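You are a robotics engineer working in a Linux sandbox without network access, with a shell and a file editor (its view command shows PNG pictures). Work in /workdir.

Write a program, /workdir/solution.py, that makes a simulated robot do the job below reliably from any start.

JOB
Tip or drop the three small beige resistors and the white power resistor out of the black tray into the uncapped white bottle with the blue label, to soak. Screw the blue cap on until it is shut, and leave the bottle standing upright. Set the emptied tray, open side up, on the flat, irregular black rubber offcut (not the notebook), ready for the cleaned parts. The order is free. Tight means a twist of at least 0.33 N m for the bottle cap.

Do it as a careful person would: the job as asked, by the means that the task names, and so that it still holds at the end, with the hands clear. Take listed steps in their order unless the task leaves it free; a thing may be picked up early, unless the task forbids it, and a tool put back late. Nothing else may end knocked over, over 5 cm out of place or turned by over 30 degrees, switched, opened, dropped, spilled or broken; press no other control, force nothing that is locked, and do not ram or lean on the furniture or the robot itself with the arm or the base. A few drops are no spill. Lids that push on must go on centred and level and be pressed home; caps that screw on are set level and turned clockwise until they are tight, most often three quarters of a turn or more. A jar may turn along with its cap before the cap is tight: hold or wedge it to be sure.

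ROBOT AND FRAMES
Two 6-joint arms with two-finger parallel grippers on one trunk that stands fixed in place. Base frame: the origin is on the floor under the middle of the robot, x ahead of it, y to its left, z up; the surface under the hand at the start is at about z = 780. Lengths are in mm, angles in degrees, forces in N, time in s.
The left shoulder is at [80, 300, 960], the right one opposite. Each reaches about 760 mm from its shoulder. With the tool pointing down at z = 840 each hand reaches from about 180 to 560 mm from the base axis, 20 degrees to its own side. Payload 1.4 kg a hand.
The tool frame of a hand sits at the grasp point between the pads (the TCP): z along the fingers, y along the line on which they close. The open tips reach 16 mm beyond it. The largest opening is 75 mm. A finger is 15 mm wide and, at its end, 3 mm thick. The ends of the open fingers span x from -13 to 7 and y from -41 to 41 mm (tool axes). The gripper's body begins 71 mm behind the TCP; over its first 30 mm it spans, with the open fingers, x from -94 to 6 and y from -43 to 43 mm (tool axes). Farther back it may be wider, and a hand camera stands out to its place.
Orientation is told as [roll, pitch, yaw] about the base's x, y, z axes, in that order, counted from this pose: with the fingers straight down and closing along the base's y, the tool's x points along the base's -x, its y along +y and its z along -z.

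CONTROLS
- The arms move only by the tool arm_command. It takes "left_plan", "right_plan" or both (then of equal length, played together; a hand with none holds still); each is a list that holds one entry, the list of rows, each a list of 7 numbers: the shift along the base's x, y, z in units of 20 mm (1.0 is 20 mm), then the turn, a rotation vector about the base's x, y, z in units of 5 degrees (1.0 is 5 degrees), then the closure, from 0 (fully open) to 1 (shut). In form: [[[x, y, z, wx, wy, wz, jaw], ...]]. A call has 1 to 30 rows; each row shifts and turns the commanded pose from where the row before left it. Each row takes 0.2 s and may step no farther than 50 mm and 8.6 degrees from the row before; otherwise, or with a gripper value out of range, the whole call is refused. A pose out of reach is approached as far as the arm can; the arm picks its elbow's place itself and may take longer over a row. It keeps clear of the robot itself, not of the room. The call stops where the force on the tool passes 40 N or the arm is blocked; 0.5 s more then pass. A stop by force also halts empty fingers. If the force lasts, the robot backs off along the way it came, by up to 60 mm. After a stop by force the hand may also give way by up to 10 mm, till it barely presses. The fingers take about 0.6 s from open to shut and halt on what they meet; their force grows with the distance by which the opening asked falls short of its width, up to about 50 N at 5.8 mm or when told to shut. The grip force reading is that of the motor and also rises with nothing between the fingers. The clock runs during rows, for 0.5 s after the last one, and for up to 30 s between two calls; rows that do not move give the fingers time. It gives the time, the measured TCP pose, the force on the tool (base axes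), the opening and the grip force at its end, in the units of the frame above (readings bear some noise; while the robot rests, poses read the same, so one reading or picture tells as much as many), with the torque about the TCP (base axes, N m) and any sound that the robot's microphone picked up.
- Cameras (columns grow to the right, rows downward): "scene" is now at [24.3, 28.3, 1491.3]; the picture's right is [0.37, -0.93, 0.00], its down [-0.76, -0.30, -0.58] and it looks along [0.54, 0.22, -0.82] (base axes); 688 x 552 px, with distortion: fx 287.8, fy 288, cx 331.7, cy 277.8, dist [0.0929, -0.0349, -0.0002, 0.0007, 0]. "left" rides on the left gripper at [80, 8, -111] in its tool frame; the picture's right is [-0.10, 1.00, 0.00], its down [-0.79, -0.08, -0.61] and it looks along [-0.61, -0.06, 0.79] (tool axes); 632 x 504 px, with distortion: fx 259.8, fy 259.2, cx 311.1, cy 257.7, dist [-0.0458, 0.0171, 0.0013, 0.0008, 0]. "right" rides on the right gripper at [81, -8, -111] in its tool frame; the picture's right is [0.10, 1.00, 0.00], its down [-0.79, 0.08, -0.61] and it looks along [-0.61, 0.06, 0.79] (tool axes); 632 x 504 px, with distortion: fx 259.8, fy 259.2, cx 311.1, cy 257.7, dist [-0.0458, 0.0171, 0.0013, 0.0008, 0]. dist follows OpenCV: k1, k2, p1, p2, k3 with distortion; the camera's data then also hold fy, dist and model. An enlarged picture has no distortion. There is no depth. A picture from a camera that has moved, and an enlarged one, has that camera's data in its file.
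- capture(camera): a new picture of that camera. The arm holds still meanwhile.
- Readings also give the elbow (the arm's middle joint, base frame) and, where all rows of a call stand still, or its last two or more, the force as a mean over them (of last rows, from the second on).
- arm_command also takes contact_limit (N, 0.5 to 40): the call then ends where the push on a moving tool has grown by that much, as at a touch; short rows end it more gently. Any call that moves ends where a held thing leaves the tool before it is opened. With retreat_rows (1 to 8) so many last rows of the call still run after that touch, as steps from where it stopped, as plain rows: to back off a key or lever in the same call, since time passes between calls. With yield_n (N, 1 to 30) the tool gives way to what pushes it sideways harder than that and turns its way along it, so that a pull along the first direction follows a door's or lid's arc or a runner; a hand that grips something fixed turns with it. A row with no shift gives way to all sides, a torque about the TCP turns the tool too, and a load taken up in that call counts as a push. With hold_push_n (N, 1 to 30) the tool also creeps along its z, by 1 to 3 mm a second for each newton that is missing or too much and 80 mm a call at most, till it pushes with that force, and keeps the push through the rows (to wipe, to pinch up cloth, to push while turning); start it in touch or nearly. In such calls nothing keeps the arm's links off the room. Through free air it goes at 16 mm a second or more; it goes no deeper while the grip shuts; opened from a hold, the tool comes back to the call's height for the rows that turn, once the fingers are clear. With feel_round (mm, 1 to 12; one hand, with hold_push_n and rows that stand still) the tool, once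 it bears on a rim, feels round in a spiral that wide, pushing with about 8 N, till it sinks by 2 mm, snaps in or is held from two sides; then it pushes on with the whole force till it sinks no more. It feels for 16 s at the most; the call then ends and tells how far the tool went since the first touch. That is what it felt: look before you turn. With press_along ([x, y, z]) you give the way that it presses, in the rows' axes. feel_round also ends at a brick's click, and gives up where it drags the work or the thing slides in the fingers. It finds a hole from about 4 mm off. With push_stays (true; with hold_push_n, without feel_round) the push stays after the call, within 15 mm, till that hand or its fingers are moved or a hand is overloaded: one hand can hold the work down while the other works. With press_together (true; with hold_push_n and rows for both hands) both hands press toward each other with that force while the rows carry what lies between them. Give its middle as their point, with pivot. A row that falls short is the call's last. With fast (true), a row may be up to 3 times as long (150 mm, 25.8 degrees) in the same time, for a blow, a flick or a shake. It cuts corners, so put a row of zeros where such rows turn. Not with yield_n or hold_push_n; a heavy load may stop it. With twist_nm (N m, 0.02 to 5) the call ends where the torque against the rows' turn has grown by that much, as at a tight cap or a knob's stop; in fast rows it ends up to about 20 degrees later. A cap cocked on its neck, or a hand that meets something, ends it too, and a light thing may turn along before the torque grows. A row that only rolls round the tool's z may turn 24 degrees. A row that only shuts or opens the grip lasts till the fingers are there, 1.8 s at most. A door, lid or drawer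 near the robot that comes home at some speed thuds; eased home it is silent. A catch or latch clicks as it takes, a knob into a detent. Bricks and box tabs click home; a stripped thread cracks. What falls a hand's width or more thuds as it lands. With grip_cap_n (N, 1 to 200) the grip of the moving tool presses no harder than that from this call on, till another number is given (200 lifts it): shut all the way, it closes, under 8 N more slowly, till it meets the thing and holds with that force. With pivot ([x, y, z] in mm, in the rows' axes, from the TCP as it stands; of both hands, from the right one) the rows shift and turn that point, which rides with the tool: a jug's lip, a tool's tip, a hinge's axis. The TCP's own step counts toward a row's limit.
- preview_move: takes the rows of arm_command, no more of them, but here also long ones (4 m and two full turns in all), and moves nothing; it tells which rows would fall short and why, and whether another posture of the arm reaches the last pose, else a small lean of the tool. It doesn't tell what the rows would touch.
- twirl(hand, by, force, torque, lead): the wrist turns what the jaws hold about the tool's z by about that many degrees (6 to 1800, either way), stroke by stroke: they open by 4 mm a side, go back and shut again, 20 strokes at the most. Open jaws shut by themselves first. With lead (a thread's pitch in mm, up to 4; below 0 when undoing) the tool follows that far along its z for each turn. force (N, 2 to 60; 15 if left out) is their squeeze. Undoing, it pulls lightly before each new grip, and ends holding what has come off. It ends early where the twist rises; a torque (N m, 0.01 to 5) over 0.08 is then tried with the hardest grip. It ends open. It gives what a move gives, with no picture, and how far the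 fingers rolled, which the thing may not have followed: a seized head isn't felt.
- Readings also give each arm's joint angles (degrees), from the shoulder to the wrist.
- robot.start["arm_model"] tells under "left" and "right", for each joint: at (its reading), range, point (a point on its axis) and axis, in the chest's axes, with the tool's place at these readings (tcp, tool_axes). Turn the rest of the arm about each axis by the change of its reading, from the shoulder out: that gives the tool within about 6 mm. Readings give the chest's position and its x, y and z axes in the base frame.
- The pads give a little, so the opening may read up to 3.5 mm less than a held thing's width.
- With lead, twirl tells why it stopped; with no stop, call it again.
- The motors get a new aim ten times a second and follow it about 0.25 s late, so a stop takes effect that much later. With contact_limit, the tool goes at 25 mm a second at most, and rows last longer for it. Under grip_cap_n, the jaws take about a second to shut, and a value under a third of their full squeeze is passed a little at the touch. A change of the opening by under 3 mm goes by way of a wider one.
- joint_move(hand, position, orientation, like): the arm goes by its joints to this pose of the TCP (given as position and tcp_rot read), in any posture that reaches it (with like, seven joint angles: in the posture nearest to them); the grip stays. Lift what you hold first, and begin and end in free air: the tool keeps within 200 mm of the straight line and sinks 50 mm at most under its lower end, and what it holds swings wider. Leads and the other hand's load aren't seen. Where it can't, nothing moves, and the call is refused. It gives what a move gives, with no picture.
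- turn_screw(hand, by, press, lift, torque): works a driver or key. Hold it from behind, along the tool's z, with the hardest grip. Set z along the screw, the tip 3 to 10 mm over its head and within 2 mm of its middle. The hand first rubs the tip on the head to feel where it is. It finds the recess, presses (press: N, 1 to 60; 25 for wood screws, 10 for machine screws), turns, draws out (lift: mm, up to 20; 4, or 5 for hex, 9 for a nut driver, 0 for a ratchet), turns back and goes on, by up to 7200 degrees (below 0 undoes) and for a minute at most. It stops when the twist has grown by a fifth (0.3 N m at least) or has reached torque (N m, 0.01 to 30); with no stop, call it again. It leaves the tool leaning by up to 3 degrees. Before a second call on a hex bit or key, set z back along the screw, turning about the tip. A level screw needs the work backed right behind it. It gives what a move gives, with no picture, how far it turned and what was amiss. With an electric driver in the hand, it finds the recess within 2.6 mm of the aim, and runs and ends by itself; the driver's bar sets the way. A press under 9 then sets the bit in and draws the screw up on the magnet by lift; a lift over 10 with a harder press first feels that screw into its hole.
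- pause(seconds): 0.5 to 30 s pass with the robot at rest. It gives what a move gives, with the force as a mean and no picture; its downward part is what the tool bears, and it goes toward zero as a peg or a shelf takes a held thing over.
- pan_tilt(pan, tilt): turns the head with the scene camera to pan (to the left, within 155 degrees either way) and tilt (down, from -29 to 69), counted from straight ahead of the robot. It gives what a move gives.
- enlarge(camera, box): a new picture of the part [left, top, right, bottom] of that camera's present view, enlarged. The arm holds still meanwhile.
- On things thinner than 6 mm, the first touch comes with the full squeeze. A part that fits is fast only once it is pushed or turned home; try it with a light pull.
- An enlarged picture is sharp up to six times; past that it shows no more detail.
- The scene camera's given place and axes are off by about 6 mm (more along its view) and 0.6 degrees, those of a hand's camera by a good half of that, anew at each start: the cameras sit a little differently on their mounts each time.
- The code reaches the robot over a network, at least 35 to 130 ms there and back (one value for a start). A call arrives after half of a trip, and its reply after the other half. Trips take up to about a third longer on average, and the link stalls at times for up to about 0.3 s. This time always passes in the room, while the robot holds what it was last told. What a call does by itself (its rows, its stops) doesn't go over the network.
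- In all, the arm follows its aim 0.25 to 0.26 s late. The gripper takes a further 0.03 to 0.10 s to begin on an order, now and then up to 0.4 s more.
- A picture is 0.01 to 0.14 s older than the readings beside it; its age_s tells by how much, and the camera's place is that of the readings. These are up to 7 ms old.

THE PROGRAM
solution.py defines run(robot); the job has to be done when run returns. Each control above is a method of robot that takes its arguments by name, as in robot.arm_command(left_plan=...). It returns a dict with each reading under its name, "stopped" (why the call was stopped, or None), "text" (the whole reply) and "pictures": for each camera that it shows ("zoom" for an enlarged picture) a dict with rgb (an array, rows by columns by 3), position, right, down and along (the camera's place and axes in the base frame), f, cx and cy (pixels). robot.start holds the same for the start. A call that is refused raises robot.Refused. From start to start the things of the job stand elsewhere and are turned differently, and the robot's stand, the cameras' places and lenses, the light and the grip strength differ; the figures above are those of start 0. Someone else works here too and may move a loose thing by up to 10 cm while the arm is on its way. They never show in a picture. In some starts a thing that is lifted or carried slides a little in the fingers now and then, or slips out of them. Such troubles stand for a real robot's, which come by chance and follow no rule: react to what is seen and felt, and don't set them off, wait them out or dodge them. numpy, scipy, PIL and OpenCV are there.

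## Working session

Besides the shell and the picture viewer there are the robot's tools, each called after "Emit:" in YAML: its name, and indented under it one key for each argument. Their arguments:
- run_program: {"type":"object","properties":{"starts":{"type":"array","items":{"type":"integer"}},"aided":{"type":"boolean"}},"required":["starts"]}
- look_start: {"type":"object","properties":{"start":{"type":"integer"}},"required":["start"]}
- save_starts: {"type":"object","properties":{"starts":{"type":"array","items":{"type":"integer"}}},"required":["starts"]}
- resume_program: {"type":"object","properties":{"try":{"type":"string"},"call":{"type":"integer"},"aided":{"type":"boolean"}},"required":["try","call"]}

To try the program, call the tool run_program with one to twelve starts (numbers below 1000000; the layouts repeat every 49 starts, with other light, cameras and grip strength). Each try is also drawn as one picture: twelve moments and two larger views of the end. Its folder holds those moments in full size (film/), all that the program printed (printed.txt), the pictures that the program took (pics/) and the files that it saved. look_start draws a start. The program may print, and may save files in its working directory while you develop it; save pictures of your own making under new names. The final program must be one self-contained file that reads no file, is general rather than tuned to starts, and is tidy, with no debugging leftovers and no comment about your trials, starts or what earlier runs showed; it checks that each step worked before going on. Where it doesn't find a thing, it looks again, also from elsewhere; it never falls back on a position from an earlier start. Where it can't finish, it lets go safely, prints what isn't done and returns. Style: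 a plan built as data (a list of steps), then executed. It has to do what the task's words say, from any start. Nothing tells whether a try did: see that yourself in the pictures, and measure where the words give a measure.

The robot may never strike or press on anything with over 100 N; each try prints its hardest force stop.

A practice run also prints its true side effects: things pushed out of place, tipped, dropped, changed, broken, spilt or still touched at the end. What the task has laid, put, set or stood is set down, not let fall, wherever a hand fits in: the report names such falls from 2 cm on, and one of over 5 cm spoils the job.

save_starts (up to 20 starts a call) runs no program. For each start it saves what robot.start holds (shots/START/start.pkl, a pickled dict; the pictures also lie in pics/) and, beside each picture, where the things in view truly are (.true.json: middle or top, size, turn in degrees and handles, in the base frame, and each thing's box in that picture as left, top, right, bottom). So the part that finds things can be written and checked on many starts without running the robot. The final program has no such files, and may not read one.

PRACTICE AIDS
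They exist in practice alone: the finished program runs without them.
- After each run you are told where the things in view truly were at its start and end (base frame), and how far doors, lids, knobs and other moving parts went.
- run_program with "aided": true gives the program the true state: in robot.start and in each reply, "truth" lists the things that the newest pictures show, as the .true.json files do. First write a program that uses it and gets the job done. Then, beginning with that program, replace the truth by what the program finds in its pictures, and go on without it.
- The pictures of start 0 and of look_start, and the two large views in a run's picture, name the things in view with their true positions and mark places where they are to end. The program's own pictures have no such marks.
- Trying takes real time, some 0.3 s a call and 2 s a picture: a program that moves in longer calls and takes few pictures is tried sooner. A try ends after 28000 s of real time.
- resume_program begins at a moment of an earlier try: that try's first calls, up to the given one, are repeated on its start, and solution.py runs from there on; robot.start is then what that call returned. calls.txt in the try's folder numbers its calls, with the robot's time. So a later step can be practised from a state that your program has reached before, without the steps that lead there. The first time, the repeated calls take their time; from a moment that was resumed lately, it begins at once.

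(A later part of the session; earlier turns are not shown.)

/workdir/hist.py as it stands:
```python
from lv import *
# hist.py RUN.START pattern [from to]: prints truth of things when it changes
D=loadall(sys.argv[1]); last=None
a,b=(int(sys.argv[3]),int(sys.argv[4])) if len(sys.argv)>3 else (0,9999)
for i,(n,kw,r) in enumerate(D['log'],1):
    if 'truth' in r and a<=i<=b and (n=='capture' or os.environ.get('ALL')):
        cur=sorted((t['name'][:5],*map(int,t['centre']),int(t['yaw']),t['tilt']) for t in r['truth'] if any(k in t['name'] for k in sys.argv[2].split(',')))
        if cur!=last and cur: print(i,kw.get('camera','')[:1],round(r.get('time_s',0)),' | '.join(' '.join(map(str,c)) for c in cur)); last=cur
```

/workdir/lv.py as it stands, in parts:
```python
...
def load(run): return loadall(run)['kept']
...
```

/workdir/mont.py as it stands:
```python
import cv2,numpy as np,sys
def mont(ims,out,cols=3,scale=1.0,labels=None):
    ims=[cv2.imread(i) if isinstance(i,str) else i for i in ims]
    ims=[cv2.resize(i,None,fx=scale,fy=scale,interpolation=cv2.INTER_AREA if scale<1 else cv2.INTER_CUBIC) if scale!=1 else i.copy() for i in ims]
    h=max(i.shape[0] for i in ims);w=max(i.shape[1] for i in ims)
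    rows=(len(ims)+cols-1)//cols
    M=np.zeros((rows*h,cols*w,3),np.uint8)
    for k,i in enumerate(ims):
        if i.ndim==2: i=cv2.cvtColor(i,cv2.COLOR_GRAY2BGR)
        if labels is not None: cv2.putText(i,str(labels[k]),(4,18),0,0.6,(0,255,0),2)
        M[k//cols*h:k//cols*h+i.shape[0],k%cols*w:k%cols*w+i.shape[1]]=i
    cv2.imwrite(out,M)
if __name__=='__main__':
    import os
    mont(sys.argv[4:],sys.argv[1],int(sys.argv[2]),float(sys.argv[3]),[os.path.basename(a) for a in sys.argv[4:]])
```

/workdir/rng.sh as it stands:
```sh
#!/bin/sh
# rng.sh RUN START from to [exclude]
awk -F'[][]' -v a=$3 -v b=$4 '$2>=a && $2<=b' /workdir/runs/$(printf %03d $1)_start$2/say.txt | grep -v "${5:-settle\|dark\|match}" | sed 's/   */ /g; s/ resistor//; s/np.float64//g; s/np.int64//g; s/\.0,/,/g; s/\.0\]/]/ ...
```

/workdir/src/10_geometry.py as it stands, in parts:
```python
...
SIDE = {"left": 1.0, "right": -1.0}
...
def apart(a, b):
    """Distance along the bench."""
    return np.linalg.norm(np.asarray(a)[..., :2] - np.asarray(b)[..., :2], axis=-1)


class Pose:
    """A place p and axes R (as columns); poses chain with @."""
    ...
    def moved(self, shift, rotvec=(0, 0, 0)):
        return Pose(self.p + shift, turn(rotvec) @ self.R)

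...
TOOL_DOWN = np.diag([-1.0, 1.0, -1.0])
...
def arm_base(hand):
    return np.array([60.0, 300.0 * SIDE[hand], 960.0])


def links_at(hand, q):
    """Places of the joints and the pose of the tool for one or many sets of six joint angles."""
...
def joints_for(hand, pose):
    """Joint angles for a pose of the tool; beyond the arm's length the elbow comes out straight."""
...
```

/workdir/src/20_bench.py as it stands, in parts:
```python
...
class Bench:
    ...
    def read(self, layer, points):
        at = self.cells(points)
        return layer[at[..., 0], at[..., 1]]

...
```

View /workdir/v/a.png

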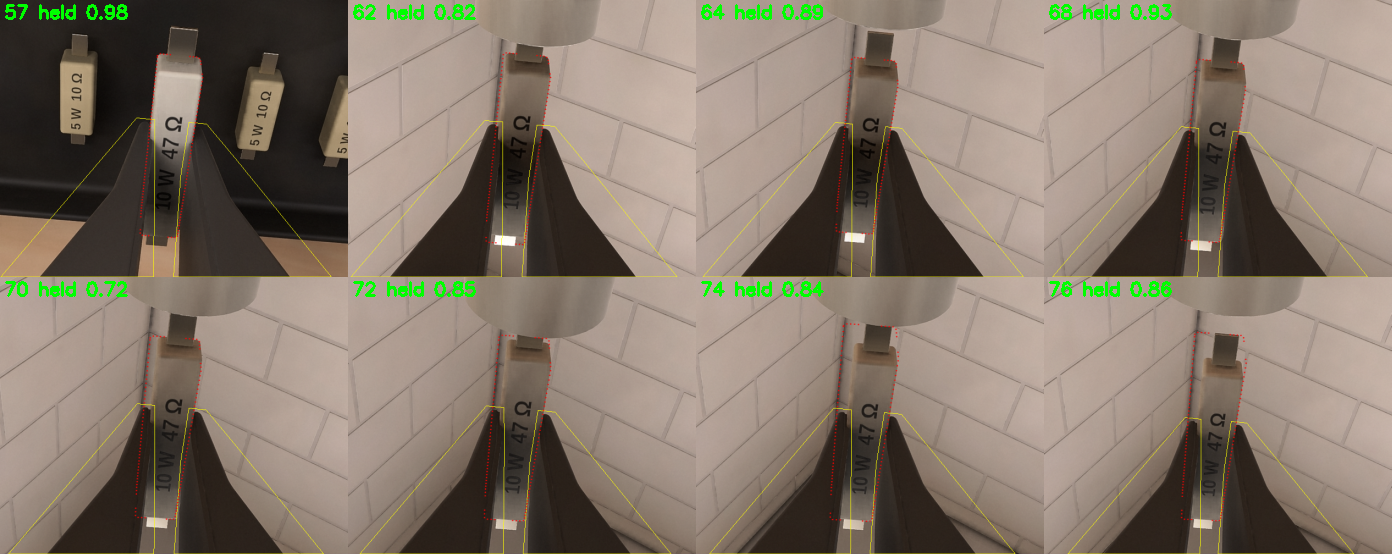

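```bash
cd /workdir && cat > inh.py <<'E'
import sys,re,glob,numpy as np
np.set_printoptions(precision=1,suppress=True,linewidth=200)
num=lambda s:[float(x) for x in re.findall(r'-?\d+\.?\d*',s)]
for d in sorted(sum([glob.glob(f'runs/{int(r):03d}_*') for r in sys.argv[1:]],[])):
    L=open(d+'/say.txt').read().split('\n'); out=[];E=[];prev=0
    for i,l in enumerate(L):
        if 'gripped' in l: prev=0
        if 'in hand' in l:
            v=num(l); prev+=1
            if np.linalg.norm(v[5:8])>2.8 or abs(v[9])>4.5: out.append(f"{v[0]:.0f}#{prev} w{v[1]:.0f}({v[5]:.1f},{v[7]:.1f},{v[9]:.0f}°,{v[11]:.2f})")
        if 'off in' in l:
            for m in L[i+1:i+3]:
                if 'COMPARE' in m: E.append(num(m)[1:7])
    print(d[5:],' '.join(out[:7]))
    if E: print('      true xy',np.array(E)[:,:2].T.tolist(),'dz',np.array(E)[:,5].tolist())
E
python inh.py 16 18
```

```text
016_start0 533#2 w2(-6.5,2.0,-0°,0.87)
      true xy [[0.0, 0.3, 0.8, 0.0], [0.0, 1.4, 0.6, 0.0]] dz [0.3, 0.3, 0.0, 0.0]
016_start19 152#2 w2(4.8,-0.0,-0°,1.00)
      true xy [[-0.6, 2.2, 0.9, 0.5], [0.8, -0.1, 0.4, 1.3]] dz [0.3, -0.2, -0.1, -0.4]
018_start1 95#1 w26(-2.2,2.5,-2°,0.90) 260#1 w8(2.2,-2.9,3°,1.00)
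      true xy [[0.9, -0.9, 0.0, 1.4], [-0.4, 0.4, 0.0, -0.3]] dz [-0.6, -0.3, 0.2, 0.2]
018_start10 
018_start12 250#1 w8(1.7,-2.9,3°,1.00)
      true xy [[-0.9, 0.3, -0.8], [0.4, 1.4, 0.7]] dz [0.1, 0.1, 0.1]
018_start20 
018_start3 
018_start31 124#1 w2(-2.6,1.1,0°,0.76)
      true xy [[0.0, 1.4, 0.6, 0.0], [0.0, -0.2, -0.8, 0.0]] dz [-0.9, 0.2, -0.3, -0.7]
018_start33 172#1 w8(3.0,-1.3,3°,1.00)
      true xy [[-0.9, 0.9, 0.9, -0.9], [-0.5, 0.5, 0.5, -0.5]] dz [0.5, 0.3, 0.3, 0.2]
018_start34 316#1 w8(1.5,-2.4,4°,1.00)
      true xy [[0.5, 0.0, 0.5, 1.1], [-0.8, 0.0, -0.8, -1.7]] dz [0.3, 0.1, 0.1, 0.4]
018_start35 138#2 w9(2.8,-4.7,-1°,0.82) 147#3 w9(1.6,-1.3,7°,0.89) 166#5 w9(2.3,-3.6,3°,0.72) 175#7 w9(5.7,-6.1,-1°,0.84) 226#1 w8(3.1,-0.8,2°,1.00) 236#2 w8(2.3,-3.8,5°,0.96) 304#1 w8(-3.1,-1.4,1°,1.00)
      true xy [[5.3, 18.8, -1.4, -0.6, -1.0], [0.9, 5.6, 0.3, 1.9, 1.7]] dz [5.2, 20.1, -0.4, -0.2, -0.6]
018_start4 
      true xy [[0.0, -1.4, 0.9, 0.0, 0.4, -0.5], [0.0, 0.4, 0.5, 0.0, 1.4, 0.9]] dz [-0.2, 0.0, -0.3, -0.6, -0.5, 0.1]
018_start5 252#1 w8(3.0,-0.9,2°,1.00) 317#1 w30(2.8,-2.0,-2°,1.00)
      true xy [[-1.9, -0.7, -1.4, -0.8], [2.3, 0.8, 0.1, -0.7]] dz [0.1, -0.1, -0.7, -0.3]
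018_start6 373#1 w30(2.4,-2.1,-1°,0.88)
      true xy [[-0.5, 0.4, -1.4, -0.1], [0.9, 1.4, 0.4, 2.2]] dz [-0.1, 0.4, -0.4, 0.2]
```

```bash
cd /workdir && X="dark\|match\|route"; ./rng.sh 18 10 78 86 "$X"; echo; ./rng.sh 18 34 139 147 "$X"; echo; ./rng.sh 18 35 266 273 "$X"; echo;  ./rng.sh 18 35 478 494 "$X"; python hist.py 18.34 power,screw 130 160; ALL=1 python hist.py 18.10 alcohol 78 88
```

```text
[78] examine right bottle [-0.5 -0.5 0.5 -0. 0.2 0. ] 0.66
[79] go [-1. 1.1 -1.2 0.1 0.1 0.1]
[79] settle [-1. 1.1 -1.2 0.1 0.1 0.1]
[81] fix right [ 0.4 0.3 -0.2 -0.2 0. -0.1]
[82] examine right bottle [-0. 0.2 0.8 -0.1 -0.2 0. ] 0.83
[82] settle [-1.8 1.1 -0.1 0.1 -0.1 0.2]
[83] settle [ 0.6 -0.3 3.6 -0. -0.8 0.1]
[84] settle [ 0.7 0.7 2.3 -0. -0.7 0.3]
[86] go [ 0. -0.4 -3.5 -0.2 0. -0.2]
[86] FAILED the fingers did not get down beside the bottle

[139] go [ 0.5 0.6 -0.2 -0.1 0. 0.2]
[139] settle [ 0.5 0.6 -0.2 -0.1 0. 0.2]
[141] fix right [-0.2 0.1 -0. 0. 0.1 0.1]
[142] examine right power [ 0. 0. 0.2 -0.2 0.2 0. ] 0.98
[142] settle [ 1. 1. 0.9 -0.2 0. 0.2]
[143] settle [ 0.2 0.1 1.4 -0.3 0.2 0.2]
[144] go [ 2.9 1.4 1.6 0.1 -0.8 0.2]
[144] settle [ 2.9 1.4 0.6 0.1 -0.8 0.2]
[145] settle [ 1.9 0.5 0.6 -0.2 -0.5 0.2]
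[146] settle [ 1. 0.9 0.8 -0.3 -0.4 -0.2]
[147] FAILED the fingers did not get down beside the power

[268] fix right [ 1.2 0.4 0.5 0. 0. -0.1]
[269] examine right small [-0.1 -0.1 0.2 -0.2 -0.1 0. ] 1.0
[269] settle [-0.3 -0. -0.5 -0.5 -0.7 0. ]
[270] go [ 5.9 1.5 1.4 0. -1. 0.3]
[270] settle [ 5.9 1.5 0.4 0. -1. 0.3]
[271] settle [-0.8 1.2 -1.4 -0.2 0.6 0.4]
[272] settle [-0.9 0.1 1.4 -0.5 0.7 -0.2]
[273] FAILED the fingers did not get down beside the small

[478] examine scene bottle [-0.5 -0. 0.7 -0.2 0. 0. ] 0.75
[478] found bottle <[351.8 179.4 780.7] x[1, -0, -0] z[0, 0, 1]>
[479] CARRY small 17.9 right <[-2.5 2.8 14. ] x[-1, 0, 0] z[0, -0.21, -0.98]> <[478.7 -15.7 784.5] x[-0.62, 0.
[484] fix right [ 1. -2.1 0.4 -0.1 -0.1 -0. ]
[485] examine right small [-5.8 -1.9 0.8 -0.4 0.5 -0.3] 0.73
[486] go [-2. 4. 2. 0.2 -0.3 0.3]
[486] settle [-2. 4. 2. 0.2 -0.3 0.3]
[487] settle [-1.1 -0. 1.8 0.1 -0.2 -0.1]
[489] fix right [ 0.9 0.5 0.1 0. -0. 0.1]
[490] examine right small [ 2.8 -3.8 -1.8 0. -0.1 0.2] 0.73
[490] settle [ 0.7 -4.4 -0.2 0.1 -0.3 0. ]
[491] settle [ 0.5 -1.3 0.9 1. 0.1 0.1]
[492] settle [ 1.6 0.6 0.8 1.3 -0.1 0.4]
[494] go [-0.4 2.5 -7. 0.4 0.9 -0.4]
[494] FAILED the fingers did not get down beside the small
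131 s 0 power 447 -125 789 -41 0 | screw 444 -129 788 -41 0
137 r 0 cross 780 -11 795 -28 0 | power 447 -125 789 -41 0 | screw 444 -129 788 -41 0
152 s 0 power 449 -124 789 -42 0 | screw 446 -128 788 -41 0
78 r 0 alcoh 513 -100 852 -2 0
```

```bash
cd /workdir && cat > t24.py <<'E'
from lv import *
def rd(r,h): return Pose(r[h+'_position'],Rotation.from_euler('xyz',r[h+'_tcp_rot'],degrees=True).as_matrix()@TOOL_DOWN)
out={}
for d in sorted(glob.glob('runs/018_*')):
    s=d.split('start')[1]; log=pickle.load(open(d+'/log.pkl','rb'))['log']
    for h in SIDE:
        aim=None; rows=[]
        for i,(n,kw,r) in enumerate(log,1):
            if h+'_position' not in r: continue
            if aim is None: aim=rd(r,h); prev=joints_for(h,aim); continue
            q=joints_for(h,rd(r,h))
            if n=='arm_command' and h+'_plan' in kw:
                if r['stopped']: break
                A=[joints_for(h,aim)]
                for row in kw[h+'_plan'][0]: aim=aim.moved(np.array(row[:3])*20,np.array(row[3:6])*5); A.append(joints_for(h,aim))
                rows.append(dict(i=i,A=np.array(A),q0=prev,q=q,w=r[h+'_gripper_width'],f=r[h+'_grip_force'],qn=q))
            elif rows and rows[-1]['i']==i-1: rows[-1]['qn']=q
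            prev=q
        out[s,h]=rows
pickle.dump(out,open('moves.pkl','wb'))
E
python t24.py; cat > t25.py <<'E'
from lv import *
M=pickle.load(open('moves.pkl','rb'))
for (s,h),rows in M.items():
    if len(rows)<45: continue
    txt=[]
    for j in range(6):
        X=[];Y=[]
        for r in rows:
            sense=np.sign(r['A'][-1,j]-r['A'][-5:][0,j])
            if r['f']<10 and (r['q'][j]-r['q0'][j])*sense>0.2 and sense==np.sign(r['A'][-1,j]-r['A'][-2,j]):
                l=links_at(h,r['q']); e,p,w=(apart(at,arm_base(h)) for at in l[1:4])
                lever=[0,w/400,(w-e)/250,(w-p)/74,l.R[2,1],l.R[2,1]][j]
                X.append([sense,1,lever]);Y.append(r['A'][-1,j]-r['q'][j])
        X=np.array(X);Y=np.array(Y); c=np.linalg.lstsq(X,Y,rcond=None)[0]
        txt.append(f"{c[0]:.2f}/{c[2]:+.1f}±{1.48*np.median(abs(Y-X@c)):.2f}")
    print(f"{s:>2}",h[0],' '.join(txt))
E
python t25.py
```

```text
 1 l 0.08/+0.0±0.13 0.60/+0.2±0.24 0.41/-1.7±0.34 0.25/-0.5±0.30 0.23/-0.1±0.26 0.18/+2.6±0.24
 1 r 0.08/+0.0±0.19 0.54/-0.0±0.39 0.33/-0.1±0.57 0.31/-0.1±0.29 0.19/-0.3±0.15 0.20/-2.1±0.18
10 r 0.19/+0.0±0.23 0.34/-0.2±0.37 0.41/+1.4±0.37 0.24/-0.3±0.31 0.20/-2.8±0.18 0.14/+3.4±0.23
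31 l 0.16/+0.0±0.18 0.59/+0.8±0.11 0.35/+0.2±0.43 0.18/-0.7±0.32 0.21/+2.7±0.23 0.18/-0.4±0.21
31 r 0.22/+0.0±0.15 0.69/-1.6±0.32 0.07/+0.0±0.58 0.19/+0.2±0.32 0.29/-2.8±0.23 0.22/+0.0±0.17
33 l 0.25/+0.0±0.14 0.47/+0.1±0.27 0.30/+0.4±0.31 0.20/-0.3±0.31 0.10/-2.4±0.16 0.23/-1.3±0.27
33 r 0.13/+0.0±0.27 0.72/-1.5±0.38 0.03/-1.4±0.37 0.23/-0.2±0.35 0.15/-0.6±0.24 0.20/-0.2±0.27
34 l 0.22/+0.0±0.13 0.55/-0.4±0.33 0.37/+3.3±0.29 0.22/-0.3±0.24 0.14/-3.5±0.17 0.19/-5.9±0.25
34 r 0.17/+0.0±0.15 0.69/-0.8±0.31 0.26/-1.3±0.25 0.34/+0.1±0.29 0.23/+1.6±0.21 0.31/-1.1±0.17
35 l 0.14/+0.0±0.17 0.63/-1.6±0.25 0.30/+1.2±0.48 0.27/-0.0±0.39 0.20/-10.2±0.32 0.23/-3.4±0.21
35 r 0.28/+0.0±0.17 0.49/+0.1±0.53 0.14/+1.1±0.75 0.27/+0.2±0.37 0.13/+2.0±0.19 0.21/+0.0±0.34
 4 r 0.20/+0.0±0.30 0.61/+0.0±0.52 0.35/+0.2±0.79 0.24/-1.3±0.97 0.12/+10.8±0.54 0.27/-0.8±0.41
 5 l 0.18/+0.0±0.14 0.55/-0.0±0.24 0.34/+0.0±0.34 0.20/-0.5±0.26 0.28/-10.1±0.11 0.24/-4.6±0.14
 5 r 0.07/+0.0±0.15 0.81/-0.6±0.27 0.35/-0.2±0.48 0.37/+0.2±0.36 0.14/-1.9±0.23 0.23/+1.8±0.19
 6 l 0.21/+0.0±0.30 0.46/-0.3±0.23 0.33/-1.7±0.34 0.30/-0.4±0.27 0.14/+3.6±0.25 0.21/+2.9±0.26
 6 r 0.18/+0.0±0.13 0.80/-0.6±0.30 0.29/+1.7±0.62 0.28/+0.1±0.39 0.14/-1.1±0.20 0.29/-1.1±0.17
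```

```bash
cd /workdir && ls && wc -l src/*.py && cat b.sh && cat ed.py && cat sum.sh say.sh rng.sh
```

```text
__pycache__
b.sh
e1.py
e2.py
e3.py
e4.py
ed.py
fixes.pkl
hist.py
inh.py
kin0.py
lg.py
lk.py
lq.py
lv.py
mont.py
moves.pkl
old
pics
rng.sh
runs
say.sh
shots
solution.py
src
start0
sum.sh
t1.py
t10.py
t11.py
t12.py
t13.py
t14.py
t15.py
t16.py
t17.py
t18.py
t19.py
t2.py
t20.py
t21.py
t22.py
t23.py
t24.py
t25.py
t3.py
t4.py
t5.py
t6.py
t7.py
t8.py
t9.py
tr.py
v
   221 src/10_geometry.py
   261 src/20_bench.py
   225 src/30_shapes.py
   109 src/35_finding.py
   269 src/40_arm.py
   231 src/50_cell.py
   202 src/55_handling.py
    50 src/58_bottle.py
   113 src/60_resistors.py
   163 src/70_cap.py
    16 src/80_tray.py
    65 src/90_plan.py
    60 src/dev.py
    39 src/x5.py
    10 src/x6.py
    13 src/x7.py
    74 src/x8.py
    28 src/x9.py
  2149 total
#!/bin/sh
cd /workdir; cat src/[1-8]*.py src/${1:-90_plan}.py src/dev.py > solution.py; python -m py_compile solution.py
def sub(f,a,b,c=1):
    f='/workdir/src/'+f if '/' not in f else f
    s=open(f).read(); assert a in s,(f,a); open(f,'w').write(s.replace(a,b,c))
def between(f,a,b,new):
    f='/workdir/src/'+f
    s=open(f).read(); i=s.index(a); j=s.index(b,i) if b else len(s); open(f,'w').write(s[:i]+new+s[j:])
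#!/bin/sh
date
for d in /workdir/runs/$(printf %03d $1)_start*; do echo "== $d"; grep "${2:-FAILED\|SAFE\|CARRY\|STANCE\|>>\|Error\|NO FIX}" $d/say.txt | sed 's/np.float64//g; s/np.int64//g; s/   */ /g' | cut -c1-${W:-170}; done
#!/bin/sh
# say.sh RUN START [pattern to start from]
f=$(ls -d /workdir/runs/$(printf %03d $1)_start$2)/say.txt
sed -n "/${3:-.}/,\$p" $f | grep -v "${X:-  go \|  settle\|  match\|  route\|  fix }" | sed 's/\.0,/,/g; s/\.0\]/]/g; s/   */ /g' | cut -c1-${W:-190}
#!/bin/sh
# rng.sh RUN START from to [exclude]
awk -F'[][]' -v a=$3 -v b=$4 '$2>=a && $2<=b' /workdir/runs/$(printf %03d $1)_start$2/say.txt | grep -v "${5:-settle\|dark\|match}" | sed 's/   */ /g; s/ resistor//; s/np.float64//g; s/np.int64//g; s/\.0,/,/g; s/\.0\]/]/g' | cut -c1-${W:-110}
```

```bash
cd /workdir && cat src/10_geometry.py src/20_bench.py
```

```text
import copy
from collections import namedtuple
from functools import partial
from itertools import islice, product

import cv2
import numpy as np
from scipy.optimize import least_squares
from scipy.spatial.transform import Rotation

BENCH_Z = 780.0
UP = np.array([0.0, 0.0, 1.0])
SIDE = {"left": 1.0, "right": -1.0}


class Failed(Exception):
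    """A step did not work; the message tells what was seen or felt."""


# ---------------------------------------------------------------- geometry

def unit(v):
    v = np.asarray(v, float)
    return v / np.maximum(np.linalg.norm(v, axis=-1, keepdims=True), 1e-9)


def turn(rotvec):
    return Rotation.from_rotvec(np.asarray(rotvec, float), degrees=True).as_matrix()


def about(axis, degrees):
    return turn(np.multiply.outer(degrees, np.eye(3)[axis]))


def turn_between(a, b):
    return Rotation.from_matrix(b @ np.swapaxes(a, -1, -2)).as_rotvec(degrees=True)


def bearing(v):
    return float(np.degrees(np.arctan2(v[1], v[0])))


def toward(degrees):
    return about(2, degrees)[..., 0]


def wrap(degrees, period=360.0):
    return (degrees + period / 2) % period - period / 2


def angle_between(a, b):
    return float(np.degrees(np.arccos(np.clip(unit(a) @ unit(b), -1, 1))))


def apart(a, b):
    """Distance along the bench."""
    return np.linalg.norm(np.asarray(a)[..., :2] - np.asarray(b)[..., :2], axis=-1)


class Pose:
    """A place p and axes R (as columns); poses chain with @."""

    def __init__(self, p, R=None):
        self.p = np.array(p, float)
        self.R = np.eye(3) if R is None else R

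    def __matmul__(self, other):
        return Pose(self.p + self.R @ other.p, self.R @ other.R)

    def inverse(self):
        return Pose(-self.p @ self.R, self.R.T)

    def at(self, points):
        return self.p + np.asarray(points, float) @ self.R.T

    def local(self, points):
        return (np.asarray(points, float) - self.p) @ self.R

    def moved(self, shift, rotvec=(0, 0, 0)):
        return Pose(self.p + shift, turn(rotvec) @ self.R)

    def raised(self, height):
        return Pose(self.p + height * UP, self.R)

    def way_to(self, other):
        return np.r_[other.p - self.p, turn_between(self.R, other.R)]

    def part_way(self, other, share):
        way = share * self.way_to(other)
        return self.moved(way[:3], way[3:])

    @property
    def yaw(self):
        return bearing(self.R[:, 0])


TOOL_DOWN = np.diag([-1.0, 1.0, -1.0])


def tool(heading, lean=0.0):
    """Tool axes with the jaws closing across the heading and the fingers raised toward it by lean."""
    return about(2, heading) @ about(1, -lean) @ TOOL_DOWN


# ---------------------------------------------------------------- arm kinematics

JOINT_RANGE = np.array([[-148, 173], [-88, 118], [22, 175], [-88, 88], [2, 178], [-118, 118]], float)
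UPPER_ARM, FOREARM, WRIST_LINK = 264.0, np.array([245.0, 0.0, 60.0]), 74.0
WRIST_TO_TCP = np.array([44.0, 0.0, 166.3])
Links = namedtuple("Links", "shoulder elbow pitch wrist p R")


def arm_base(hand):
    return np.array([60.0, 300.0 * SIDE[hand], 960.0])


def links_at(hand, q):
    """Places of the joints and the pose of the tool for one or many sets of six joint angles."""
    q, side = np.asarray(q, float), SIDE[hand]
    swing = about(2, -side * q[..., 0])
    shoulder = arm_base(hand) + 20.0 * swing[..., 0]
    upper = swing @ about(1, q[..., 1])
    elbow = shoulder + UPPER_ARM * upper[..., 2]
    fore = upper @ about(1, q[..., 2] - 90)
    pitch = elbow + fore @ FOREARM
    link = fore @ about(1, q[..., 3])
    wrist = pitch + WRIST_LINK * link[..., 0]
    R = link @ about(2, side * (q[..., 4] - 90)) @ about(1, 90) @ about(2, -side * q[..., 5])
    return Links(shoulder, elbow, pitch, wrist, wrist + R @ WRIST_TO_TCP, R)


def pose_at(hand, q):
    return Pose(*links_at(hand, q)[-2:])


def joints_for(hand, pose):
    """Joint angles for a pose of the tool; beyond the arm's length the elbow comes out straight."""
    R, side, fore = pose.R, SIDE[hand], np.linalg.norm(FOREARM)
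    wrist = pose.at(-WRIST_TO_TCP) - arm_base(hand)
    swing = np.arctan2(wrist[1], wrist[0])
    out = np.array([np.cos(swing), np.sin(swing), 0.0])
    yaw = np.arcsin(np.clip(R[:, 2] @ [-out[1], out[0], 0.0], -1, 1))
    dip = np.arctan2(-R[2, 2], R[:, 2] @ out)
    far, high = wrist @ out - 20.0 - WRIST_LINK * np.cos(dip), wrist[2] + WRIST_LINK * np.sin(dip)
    bend = np.arccos(np.clip((far ** 2 + high ** 2 - UPPER_ARM ** 2 - fore ** 2) / (2 * UPPER_ARM * fore), -1, 1))
    lift = np.arctan2(far, high) - np.arctan2(fore * np.sin(bend), UPPER_ARM + fore * np.cos(bend))
    elbow = bend + np.arctan2(FOREARM[2], FOREARM[0])
    under = -np.sin(dip) * out - np.cos(dip) * UP
    roll = np.arctan2(under @ R[:, 1], under @ R[:, 0])
    return np.degrees([-side * swing, lift, elbow, dip - lift - elbow + np.pi / 2, np.pi / 2 + side * yaw, side * roll])


def joint_slack(q):
    return float(min((q - JOINT_RANGE[:, 0]).min(), (JOINT_RANGE[:, 1] - q).min()))


class ArmErrors:
    """How an arm's true pose differs from its reading, learnt from poses measured with its camera."""

    # Joint zeros, shift and tilt of the base, shift and tilt of the tool, sag of three joints.
    SPREAD = np.array([1, 1, 1, 4, 4, 4] + [15] * 3 + [0.6] * 2 + [3] * 3 + [0.4] * 2 + [0.3] * 3)
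    USUAL = np.array([0] * 16 + [0.3] * 3)

    def __init__(self, hand):
        self.hand = hand
        self.values = self.USUAL.copy()
        self.samples = []
        self.rest = np.zeros(6)

    def joint_errors(self, q, values):
        links = links_at(self.hand, q)
        elbow, pitch, wrist = (apart(at, arm_base(self.hand)) for at in links[1:4])
        levers = np.stack([wrist / 400, (wrist - elbow) / 250, (wrist - pitch) / WRIST_LINK], -1)
        errors = np.zeros_like(q) + values[:6]
        errors[..., 1:4] += values[16:] * levers
        return errors

    @staticmethod
    def ends(values):
        middle, tilt = np.array([450.0, 0.0, BENCH_Z]), turn([*values[9:11], 0])
        return Pose(middle - tilt @ middle + values[6:9], tilt), Pose(values[11:14], turn([*values[14:16], 0]))

    def modelled(self, q, values):
        links = links_at(self.hand, q + self.joint_errors(q, values))
        base, tip = self.ends(values)
        return base.at(links.p + links.R @ tip.p), base.R @ links.R @ tip.R

    def local_rest(self, q):
        """What the model left unexplained at the latest sample; it fades with the change of posture."""
        if not self.samples:
            return self.rest
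        return self.rest * np.exp(-np.sum(((q - self.samples[-1][0]) / [40, 40, 60, 60, 40, 150]) ** 2))

    def true(self, reading):
        q = joints_for(self.hand, reading)
        rest = self.local_rest(q)
        return Pose(*self.modelled(q, self.values)).moved(rest[:3], rest[3:])

    def joints(self, pose, rounds=2):
        """The joint readings at which the tool truly has this pose."""
        base, tip = self.ends(self.values)
        rest, errors = np.zeros(6), self.values[:6]
        for left in range(rounds, -1, -1):
            q = joints_for(self.hand, base.inverse() @ pose.moved(-rest[:3], -rest[3:]) @ tip.inverse()) - errors
            if left:
                rest, errors = self.local_rest(q), self.joint_errors(q, self.values)
        return q

    def learn(self, reading, pose):
        self.samples = self.samples[-39:] + [(joints_for(self.hand, reading), pose.p, pose.R)]
        q, p, R = (np.array(column) for column in zip(*self.samples))

        def misfit(u):
            place, axes = self.modelled(q, self.USUAL + u * self.SPREAD)
            return np.r_[(place - p).ravel() / 1.2, turn_between(R, axes).ravel() / 0.3, u]

        fit = least_squares(misfit, (self.values - self.USUAL) / self.SPREAD, max_nfev=4)
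        self.values = self.USUAL + fit.x * self.SPREAD
        self.rest = Pose(*self.modelled(q[-1], self.values)).way_to(pose)


# ---------------------------------------------------------------- pictures

def blur(image, sigma):
    return cv2.GaussianBlur(image.astype(np.float32), (0, 0), sigma)


def disc(radius):
    return cv2.getStructuringElement(cv2.MORPH_ELLIPSE, (2 * radius + 1,) * 2)


def morph(mask, how, radius):
    return cv2.morphologyEx(mask.astype(np.uint8), how, disc(radius)).astype(bool)


def blobs(mask, least, most=np.inf):
    """The [row, column] cells of each connected part whose area is within the limits."""
    count, labels, stats, _ = cv2.connectedComponentsWithStats(mask.astype(np.uint8))
    return [np.argwhere(labels == k) for k in range(1, count) if least <= stats[k, cv2.CC_STAT_AREA] <= most]


def hull_mask(shape, points):
    """The filled convex hull of [column, row] points."""
    mask = np.zeros(shape[:2], np.uint8)
    cv2.fillConvexPoly(mask, cv2.convexHull(np.rint(np.clip(points, -9999, 9999)).astype(np.int32)), 1)
    return mask.astype(bool)


def pick(image, pixels):
    pixels = np.asarray(pixels, np.float32)
    return cv2.remap(image, pixels[..., 0], pixels[..., 1], cv2.INTER_LINEAR)


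def level_grid(low, shape, z, step=1.0):
    x, y = np.meshgrid(low[0] + step * np.arange(shape[0]), low[1] + step * np.arange(shape[1]), indexing="ij")
    return np.stack([x, y, np.full(x.shape, float(z))], -1)


class View:
    """A picture with its camera. `covered` marks where fingers or other things are in the way."""

    def __init__(self, picture):
        self.rgb = np.ascontiguousarray(picture["rgb"])
        axes = np.array([picture["right"], picture["down"], picture["along"]], float).T
        self.pose = Pose(picture["position"], Rotation.from_matrix(axes).as_matrix())
        self.focal = np.array([picture["f"], picture.get("fy", picture["f"])], float)
        self.centre = np.array([picture["cx"], picture["cy"]], float)
        self.dist = np.array(picture.get("dist", np.zeros(5)), float)
        self.size = np.array(self.rgb.shape[1::-1])
        self.covered = np.zeros(self.rgb.shape[:2], np.uint8)

    def placed(self, pose):
        other = copy.copy(self)
        other.pose = pose
        return other

    def cover(self, points):
        """Marks what a convex thing hides."""
        self.covered = self.covered | hull_mask(self.rgb.shape, self.project(points))

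    def project(self, points):
        c = self.pose.local(points)
        depth = np.maximum(c[..., 2], 1.0)
        x, y = c[..., 0] / depth, c[..., 1] / depth
        k1, k2, p1, p2, k3 = self.dist
        r2 = np.minimum(x * x + y * y, 2.6)
        gain = 1 + r2 * (k1 + r2 * (k2 + r2 * k3))
        bent = np.stack([x * gain + 2 * p1 * x * y + p2 * (r2 + 2 * x * x),
                         y * gain + p1 * (r2 + 2 * y * y) + 2 * p2 * x * y], -1)
        return bent * self.focal + self.centre

    def rays(self, pixels):
        pixels = np.asarray(pixels, float)
        flat = ((pixels - self.centre) / self.focal).reshape(-1, 1, 2)
        xy = cv2.undistortPoints(flat, np.eye(3), self.dist).reshape(pixels.shape)
        return unit(np.concatenate([xy, np.ones_like(xy[..., :1])], -1) @ self.pose.R.T)

    def on_level(self, pixels, z):
        rays = self.rays(pixels)
        return self.pose.p + rays * ((z - self.pose.p[2]) / np.minimum(rays[..., 2:], -0.02))

    def sees(self, points):
        points = np.asarray(points, float)
        pixels = self.project(points)
        inside = (self.pose.local(points)[..., 2] > 20) & ((pixels >= 2) & (pixels <= self.size - 3)).all(-1)
        at = np.clip(pixels, 0, self.size - 1).astype(int)
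        return inside & (self.covered[at[..., 1], at[..., 0]] == 0)

    def sample(self, points, image=None):
        return pick(self.rgb if image is None else image, self.project(points))

    def pixels_per_mm(self, point):
        return self.focal[0] / max(self.pose.local(point)[2], 20.0)


# ---------------------------------------------------------------- the bench as a map

def wood_colour(rgb, valid):
    """The wood is the lightest of the large warm surfaces; the floor is darker."""
    colours = rgb[valid].astype(np.float32)[::7]
    warm = colours[(colours[:, 0] > 120) & (colours[:, 0] > 1.12 * colours[:, 2])]
    if len(warm) < 50:
        return np.float32([235, 195, 160])
    return np.median(warm[warm[:, 1] > 0.82 * np.percentile(warm[:, 1], 93)], 0)


def wood_mask(rgb, valid):
    off = np.log((blur(rgb, 1.0) + 4) / (wood_colour(rgb, valid) + 4))
    return valid & (off[..., 1] > -0.45) & (abs(np.diff(off, axis=-1)) < [0.13, 0.11]).all(-1)


def dark_mask(rgb, valid):
    return valid & (rgb.max(-1) < 0.42 * wood_colour(rgb, valid).max())


def grain_of(rgb, wood, smooth):
    """The wood's grain at even contrast, and where it is known."""
    known = morph(wood, cv2.MORPH_ERODE, 3).astype(np.float32)

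    def mean(image, sigma):
        return blur(image, sigma) / (blur(known, sigma) + 1e-4)

    tone = np.log(rgb[..., 1:].sum(-1, dtype=np.float32) + 8) * known
    detail = (mean(tone, smooth) - mean(tone, 4.0)) * known
    detail = (detail - mean(detail, 4.0)) * known
    return np.clip(detail / (mean(abs(detail), 12.0) + 1e-3), -3, 3) * known, known


def slide_jacobian(view, points):
    """How the spots seen at these bench points slide when the camera shifts and turns."""
    rays = points - view.pose.p
    motion = np.concatenate([np.broadcast_to(np.eye(3), (len(rays), 3, 3)),
                             np.radians(np.cross(np.eye(3), rays[:, None])).transpose(0, 2, 1)], 2)
    return motion[:, :2] - (rays[:, :2] / rays[:, 2:])[..., None] * motion[:, 2:]


class Bench:
    """The bench from above, a cell per mm. Its grain tells where a hand's camera truly is."""

    LOW, SHAPE = np.array([0, -850]), (950, 1550)

    def __init__(self, views):
        self.wood = np.zeros(self.SHAPE, bool)
        self.rgb = np.zeros((*self.SHAPE, 3), np.uint8)
        total, count = np.zeros((2, *self.SHAPE), np.float32)
        for view in views:
            corners = view.on_level(view.size * [[0, 0], [1, 0], [0, 1], [1, 1]], BENCH_Z)
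            first, last = self.cells(corners.min(0)), self.cells(corners.max(0))
            if (last - first).min() < 20:
                continue
            part = np.s_[first[0]:last[0], first[1]:last[1]]
            grid = level_grid(self.LOW + first, last - first, BENCH_Z)
            rgb, valid = view.sample(grid), view.sees(grid)
            wood = wood_mask(rgb, valid)
            grain, known = grain_of(rgb, wood, 1.0)
            self.wood[part][valid] = wood[valid]
            self.rgb[part][valid] = rgb[valid]
            total[part] += grain
            count[part] += known
        light = self.rgb[..., 1] > 0.8 * wood_colour(self.rgb, self.wood)[1]
        bare = blobs(morph(self.wood & light, cv2.MORPH_OPEN, 4), 20000)
        if not bare:
            raise Failed("no bench top is in view")
        self.top = hull_mask(self.SHAPE, max(bare, key=len)[:, ::-1])
        self.near_top = morph(self.top, cv2.MORPH_DILATE, 30)
        self.grain, self.known = self.top * total / np.maximum(count, 1), self.top * np.minimum(count, 1)

    def cells(self, points):
        return np.clip(np.rint(np.asarray(points)[..., :2] - self.LOW), 0, np.array(self.SHAPE) - 1).astype(int)

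    def read(self, layer, points):
        at = self.cells(points)
        return layer[at[..., 0], at[..., 1]]

    def patch(self, points):
        """The cells within the convex hull of these points."""
        return hull_mask(self.SHAPE, (np.asarray(points)[:, :2] - self.LOW)[:, ::-1])

    def behind(self, view, points):
        """The cells that a convex thing hides from a camera."""
        return self.patch(view.on_level(view.project(points), BENCH_Z))

    def specks(self):
        """How each cell's colour differs from that of its surroundings."""
        return np.log((blur(self.rgb, 1.0) + 12) / (cv2.medianBlur(self.rgb, 45) + np.float32(12)))

    def window(self, layer, low, shape):
        at = np.asarray(low[:2]) - self.LOW
        return cv2.warpAffine(layer, np.float32([[1, 0, -at[1]], [0, 1, -at[0]]]), (shape[1], shape[0]))

    @staticmethod
    def grain_in(view, grid):
        rays = grid - view.pose.p
        far = np.linalg.norm(rays, axis=-1)
        valid = view.sees(grid) & (far < 520) & (-rays[..., 2] > 0.33 * far)
        rgb = view.sample(grid, cv2.GaussianBlur(view.rgb, (0, 0), 0.6))
        return grain_of(rgb, wood_mask(rgb, valid), 0.8)

    def rough_fix(self, view, grid, reach):
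        """Seeks patches of grain in the map and takes the camera pose that most of them agree on."""
        half = 24
        grain, known = self.grain_in(view, grid)
        mapped = self.window(self.grain, grid[0, 0] - reach, np.array(grid.shape[:2]) + 2 * reach)
        spots, scores = [], []
        for i in range(half, grid.shape[0] - half, 30):
            for j in range(half, grid.shape[1] - half, 30):
                patch = np.s_[i - half:i + half, j - half:j + half]
                if known[patch].mean() > 0.5:
                    around = mapped[i - half:i + half + 2 * reach, j - half:j + half + 2 * reach]
                    score = cv2.matchTemplate(around, grain[patch], cv2.TM_CCORR) / max((grain[patch] ** 2).sum(), 500)
                    if score.max() > 0.25:
                        spots.append(grid[i, j])
                        scores.append(score)
        if len(spots) < 6:
            return None
        peaks = np.array([np.unravel_index(score.argmax(), score.shape) for score in scores]) - reach
        slides = slide_jacobian(view, np.array(spots))
        draws = np.random.default_rng(0).integers(len(spots), size=(1500, 4))
        a, b = slides[draws].reshape(-1, 8, 6), peaks[draws].reshape(-1, 8, 1)
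        prior = np.diag(np.repeat([8.0, 2.0], 3) ** -2)
        guesses = np.linalg.solve(a.transpose(0, 2, 1) @ a + prior, a.transpose(0, 2, 1) @ b)[..., 0]
        at = np.clip(np.rint(np.einsum("nij,gj->gni", slides, guesses)).astype(int) + reach, 0, 2 * reach)
        lenient = np.array([cv2.dilate(score, disc(1)) for score in scores]).clip(0) ** 2
        best = guesses[lenient[np.arange(len(spots)), at[..., 0], at[..., 1]].sum(1).argmax()]
        return view.placed(view.pose.moved(best[:3], best[3:]))

    def fine_fix(self, view, grid):
        """Lays all the grain in view onto the map; gives the view so placed and how well it matches."""
        mapped, has = (self.window(layer, grid[0, 0], grid.shape) for layer in (self.grain, self.known))
        layers = np.dstack([mapped, *np.gradient(mapped), has])
        for _ in range(4):
            grain, known = self.grain_in(view, grid)
            at = 2 * np.argwhere((known * has)[::2, ::2] > 0)
            if len(at) < 2000:
                return view, 0.0
            at = at[::len(at) // 15000 + 1]
            seen, slides = grain[at[:, 0], at[:, 1]], slide_jacobian(view, grid[at[:, 0], at[:, 1]])
            change = np.zeros(6)
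            for _ in range(8):
                got = pick(layers, (at + slides @ change)[None, :, ::-1])[0]
                slope = np.einsum("ni,nij->nj", got[:, 1:3], slides) * (got[:, 3:] > 0.99)
                change += 1.4 * np.linalg.solve(slope.T @ slope + np.eye(6), slope.T @ (seen - got[:, 0]))
            view = view.placed(view.pose.moved(change[:3], change[3:]))
            if abs(slides @ change).max() < 1.0:
                break
        return view, float(seen @ got[:, 0] / (np.linalg.norm(seen) * np.linalg.norm(got[:, 0]) + 1e-6))

    def fix(self, view, reach, swings):
        """The view at its true pose, or None where its grain isn't found in the map."""
        ahead = view.pose.R @ unit([0, -0.35, 1])
        middle = view.pose.p + ahead * min(300, (BENCH_Z - view.pose.p[2]) / min(ahead[2], -0.1))
        grid = level_grid(np.rint(middle) - 230, (460, 460), BENCH_Z)
        for swing in swings:
            rough = self.rough_fix(view.placed(view.pose.moved(0, swing)), grid, reach)
            if rough is not None:
                fine, match = self.fine_fix(rough, grid)
                note("   match", round(match, 2), swing)
                if match > 0.4:
                    return fine
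        return None
```

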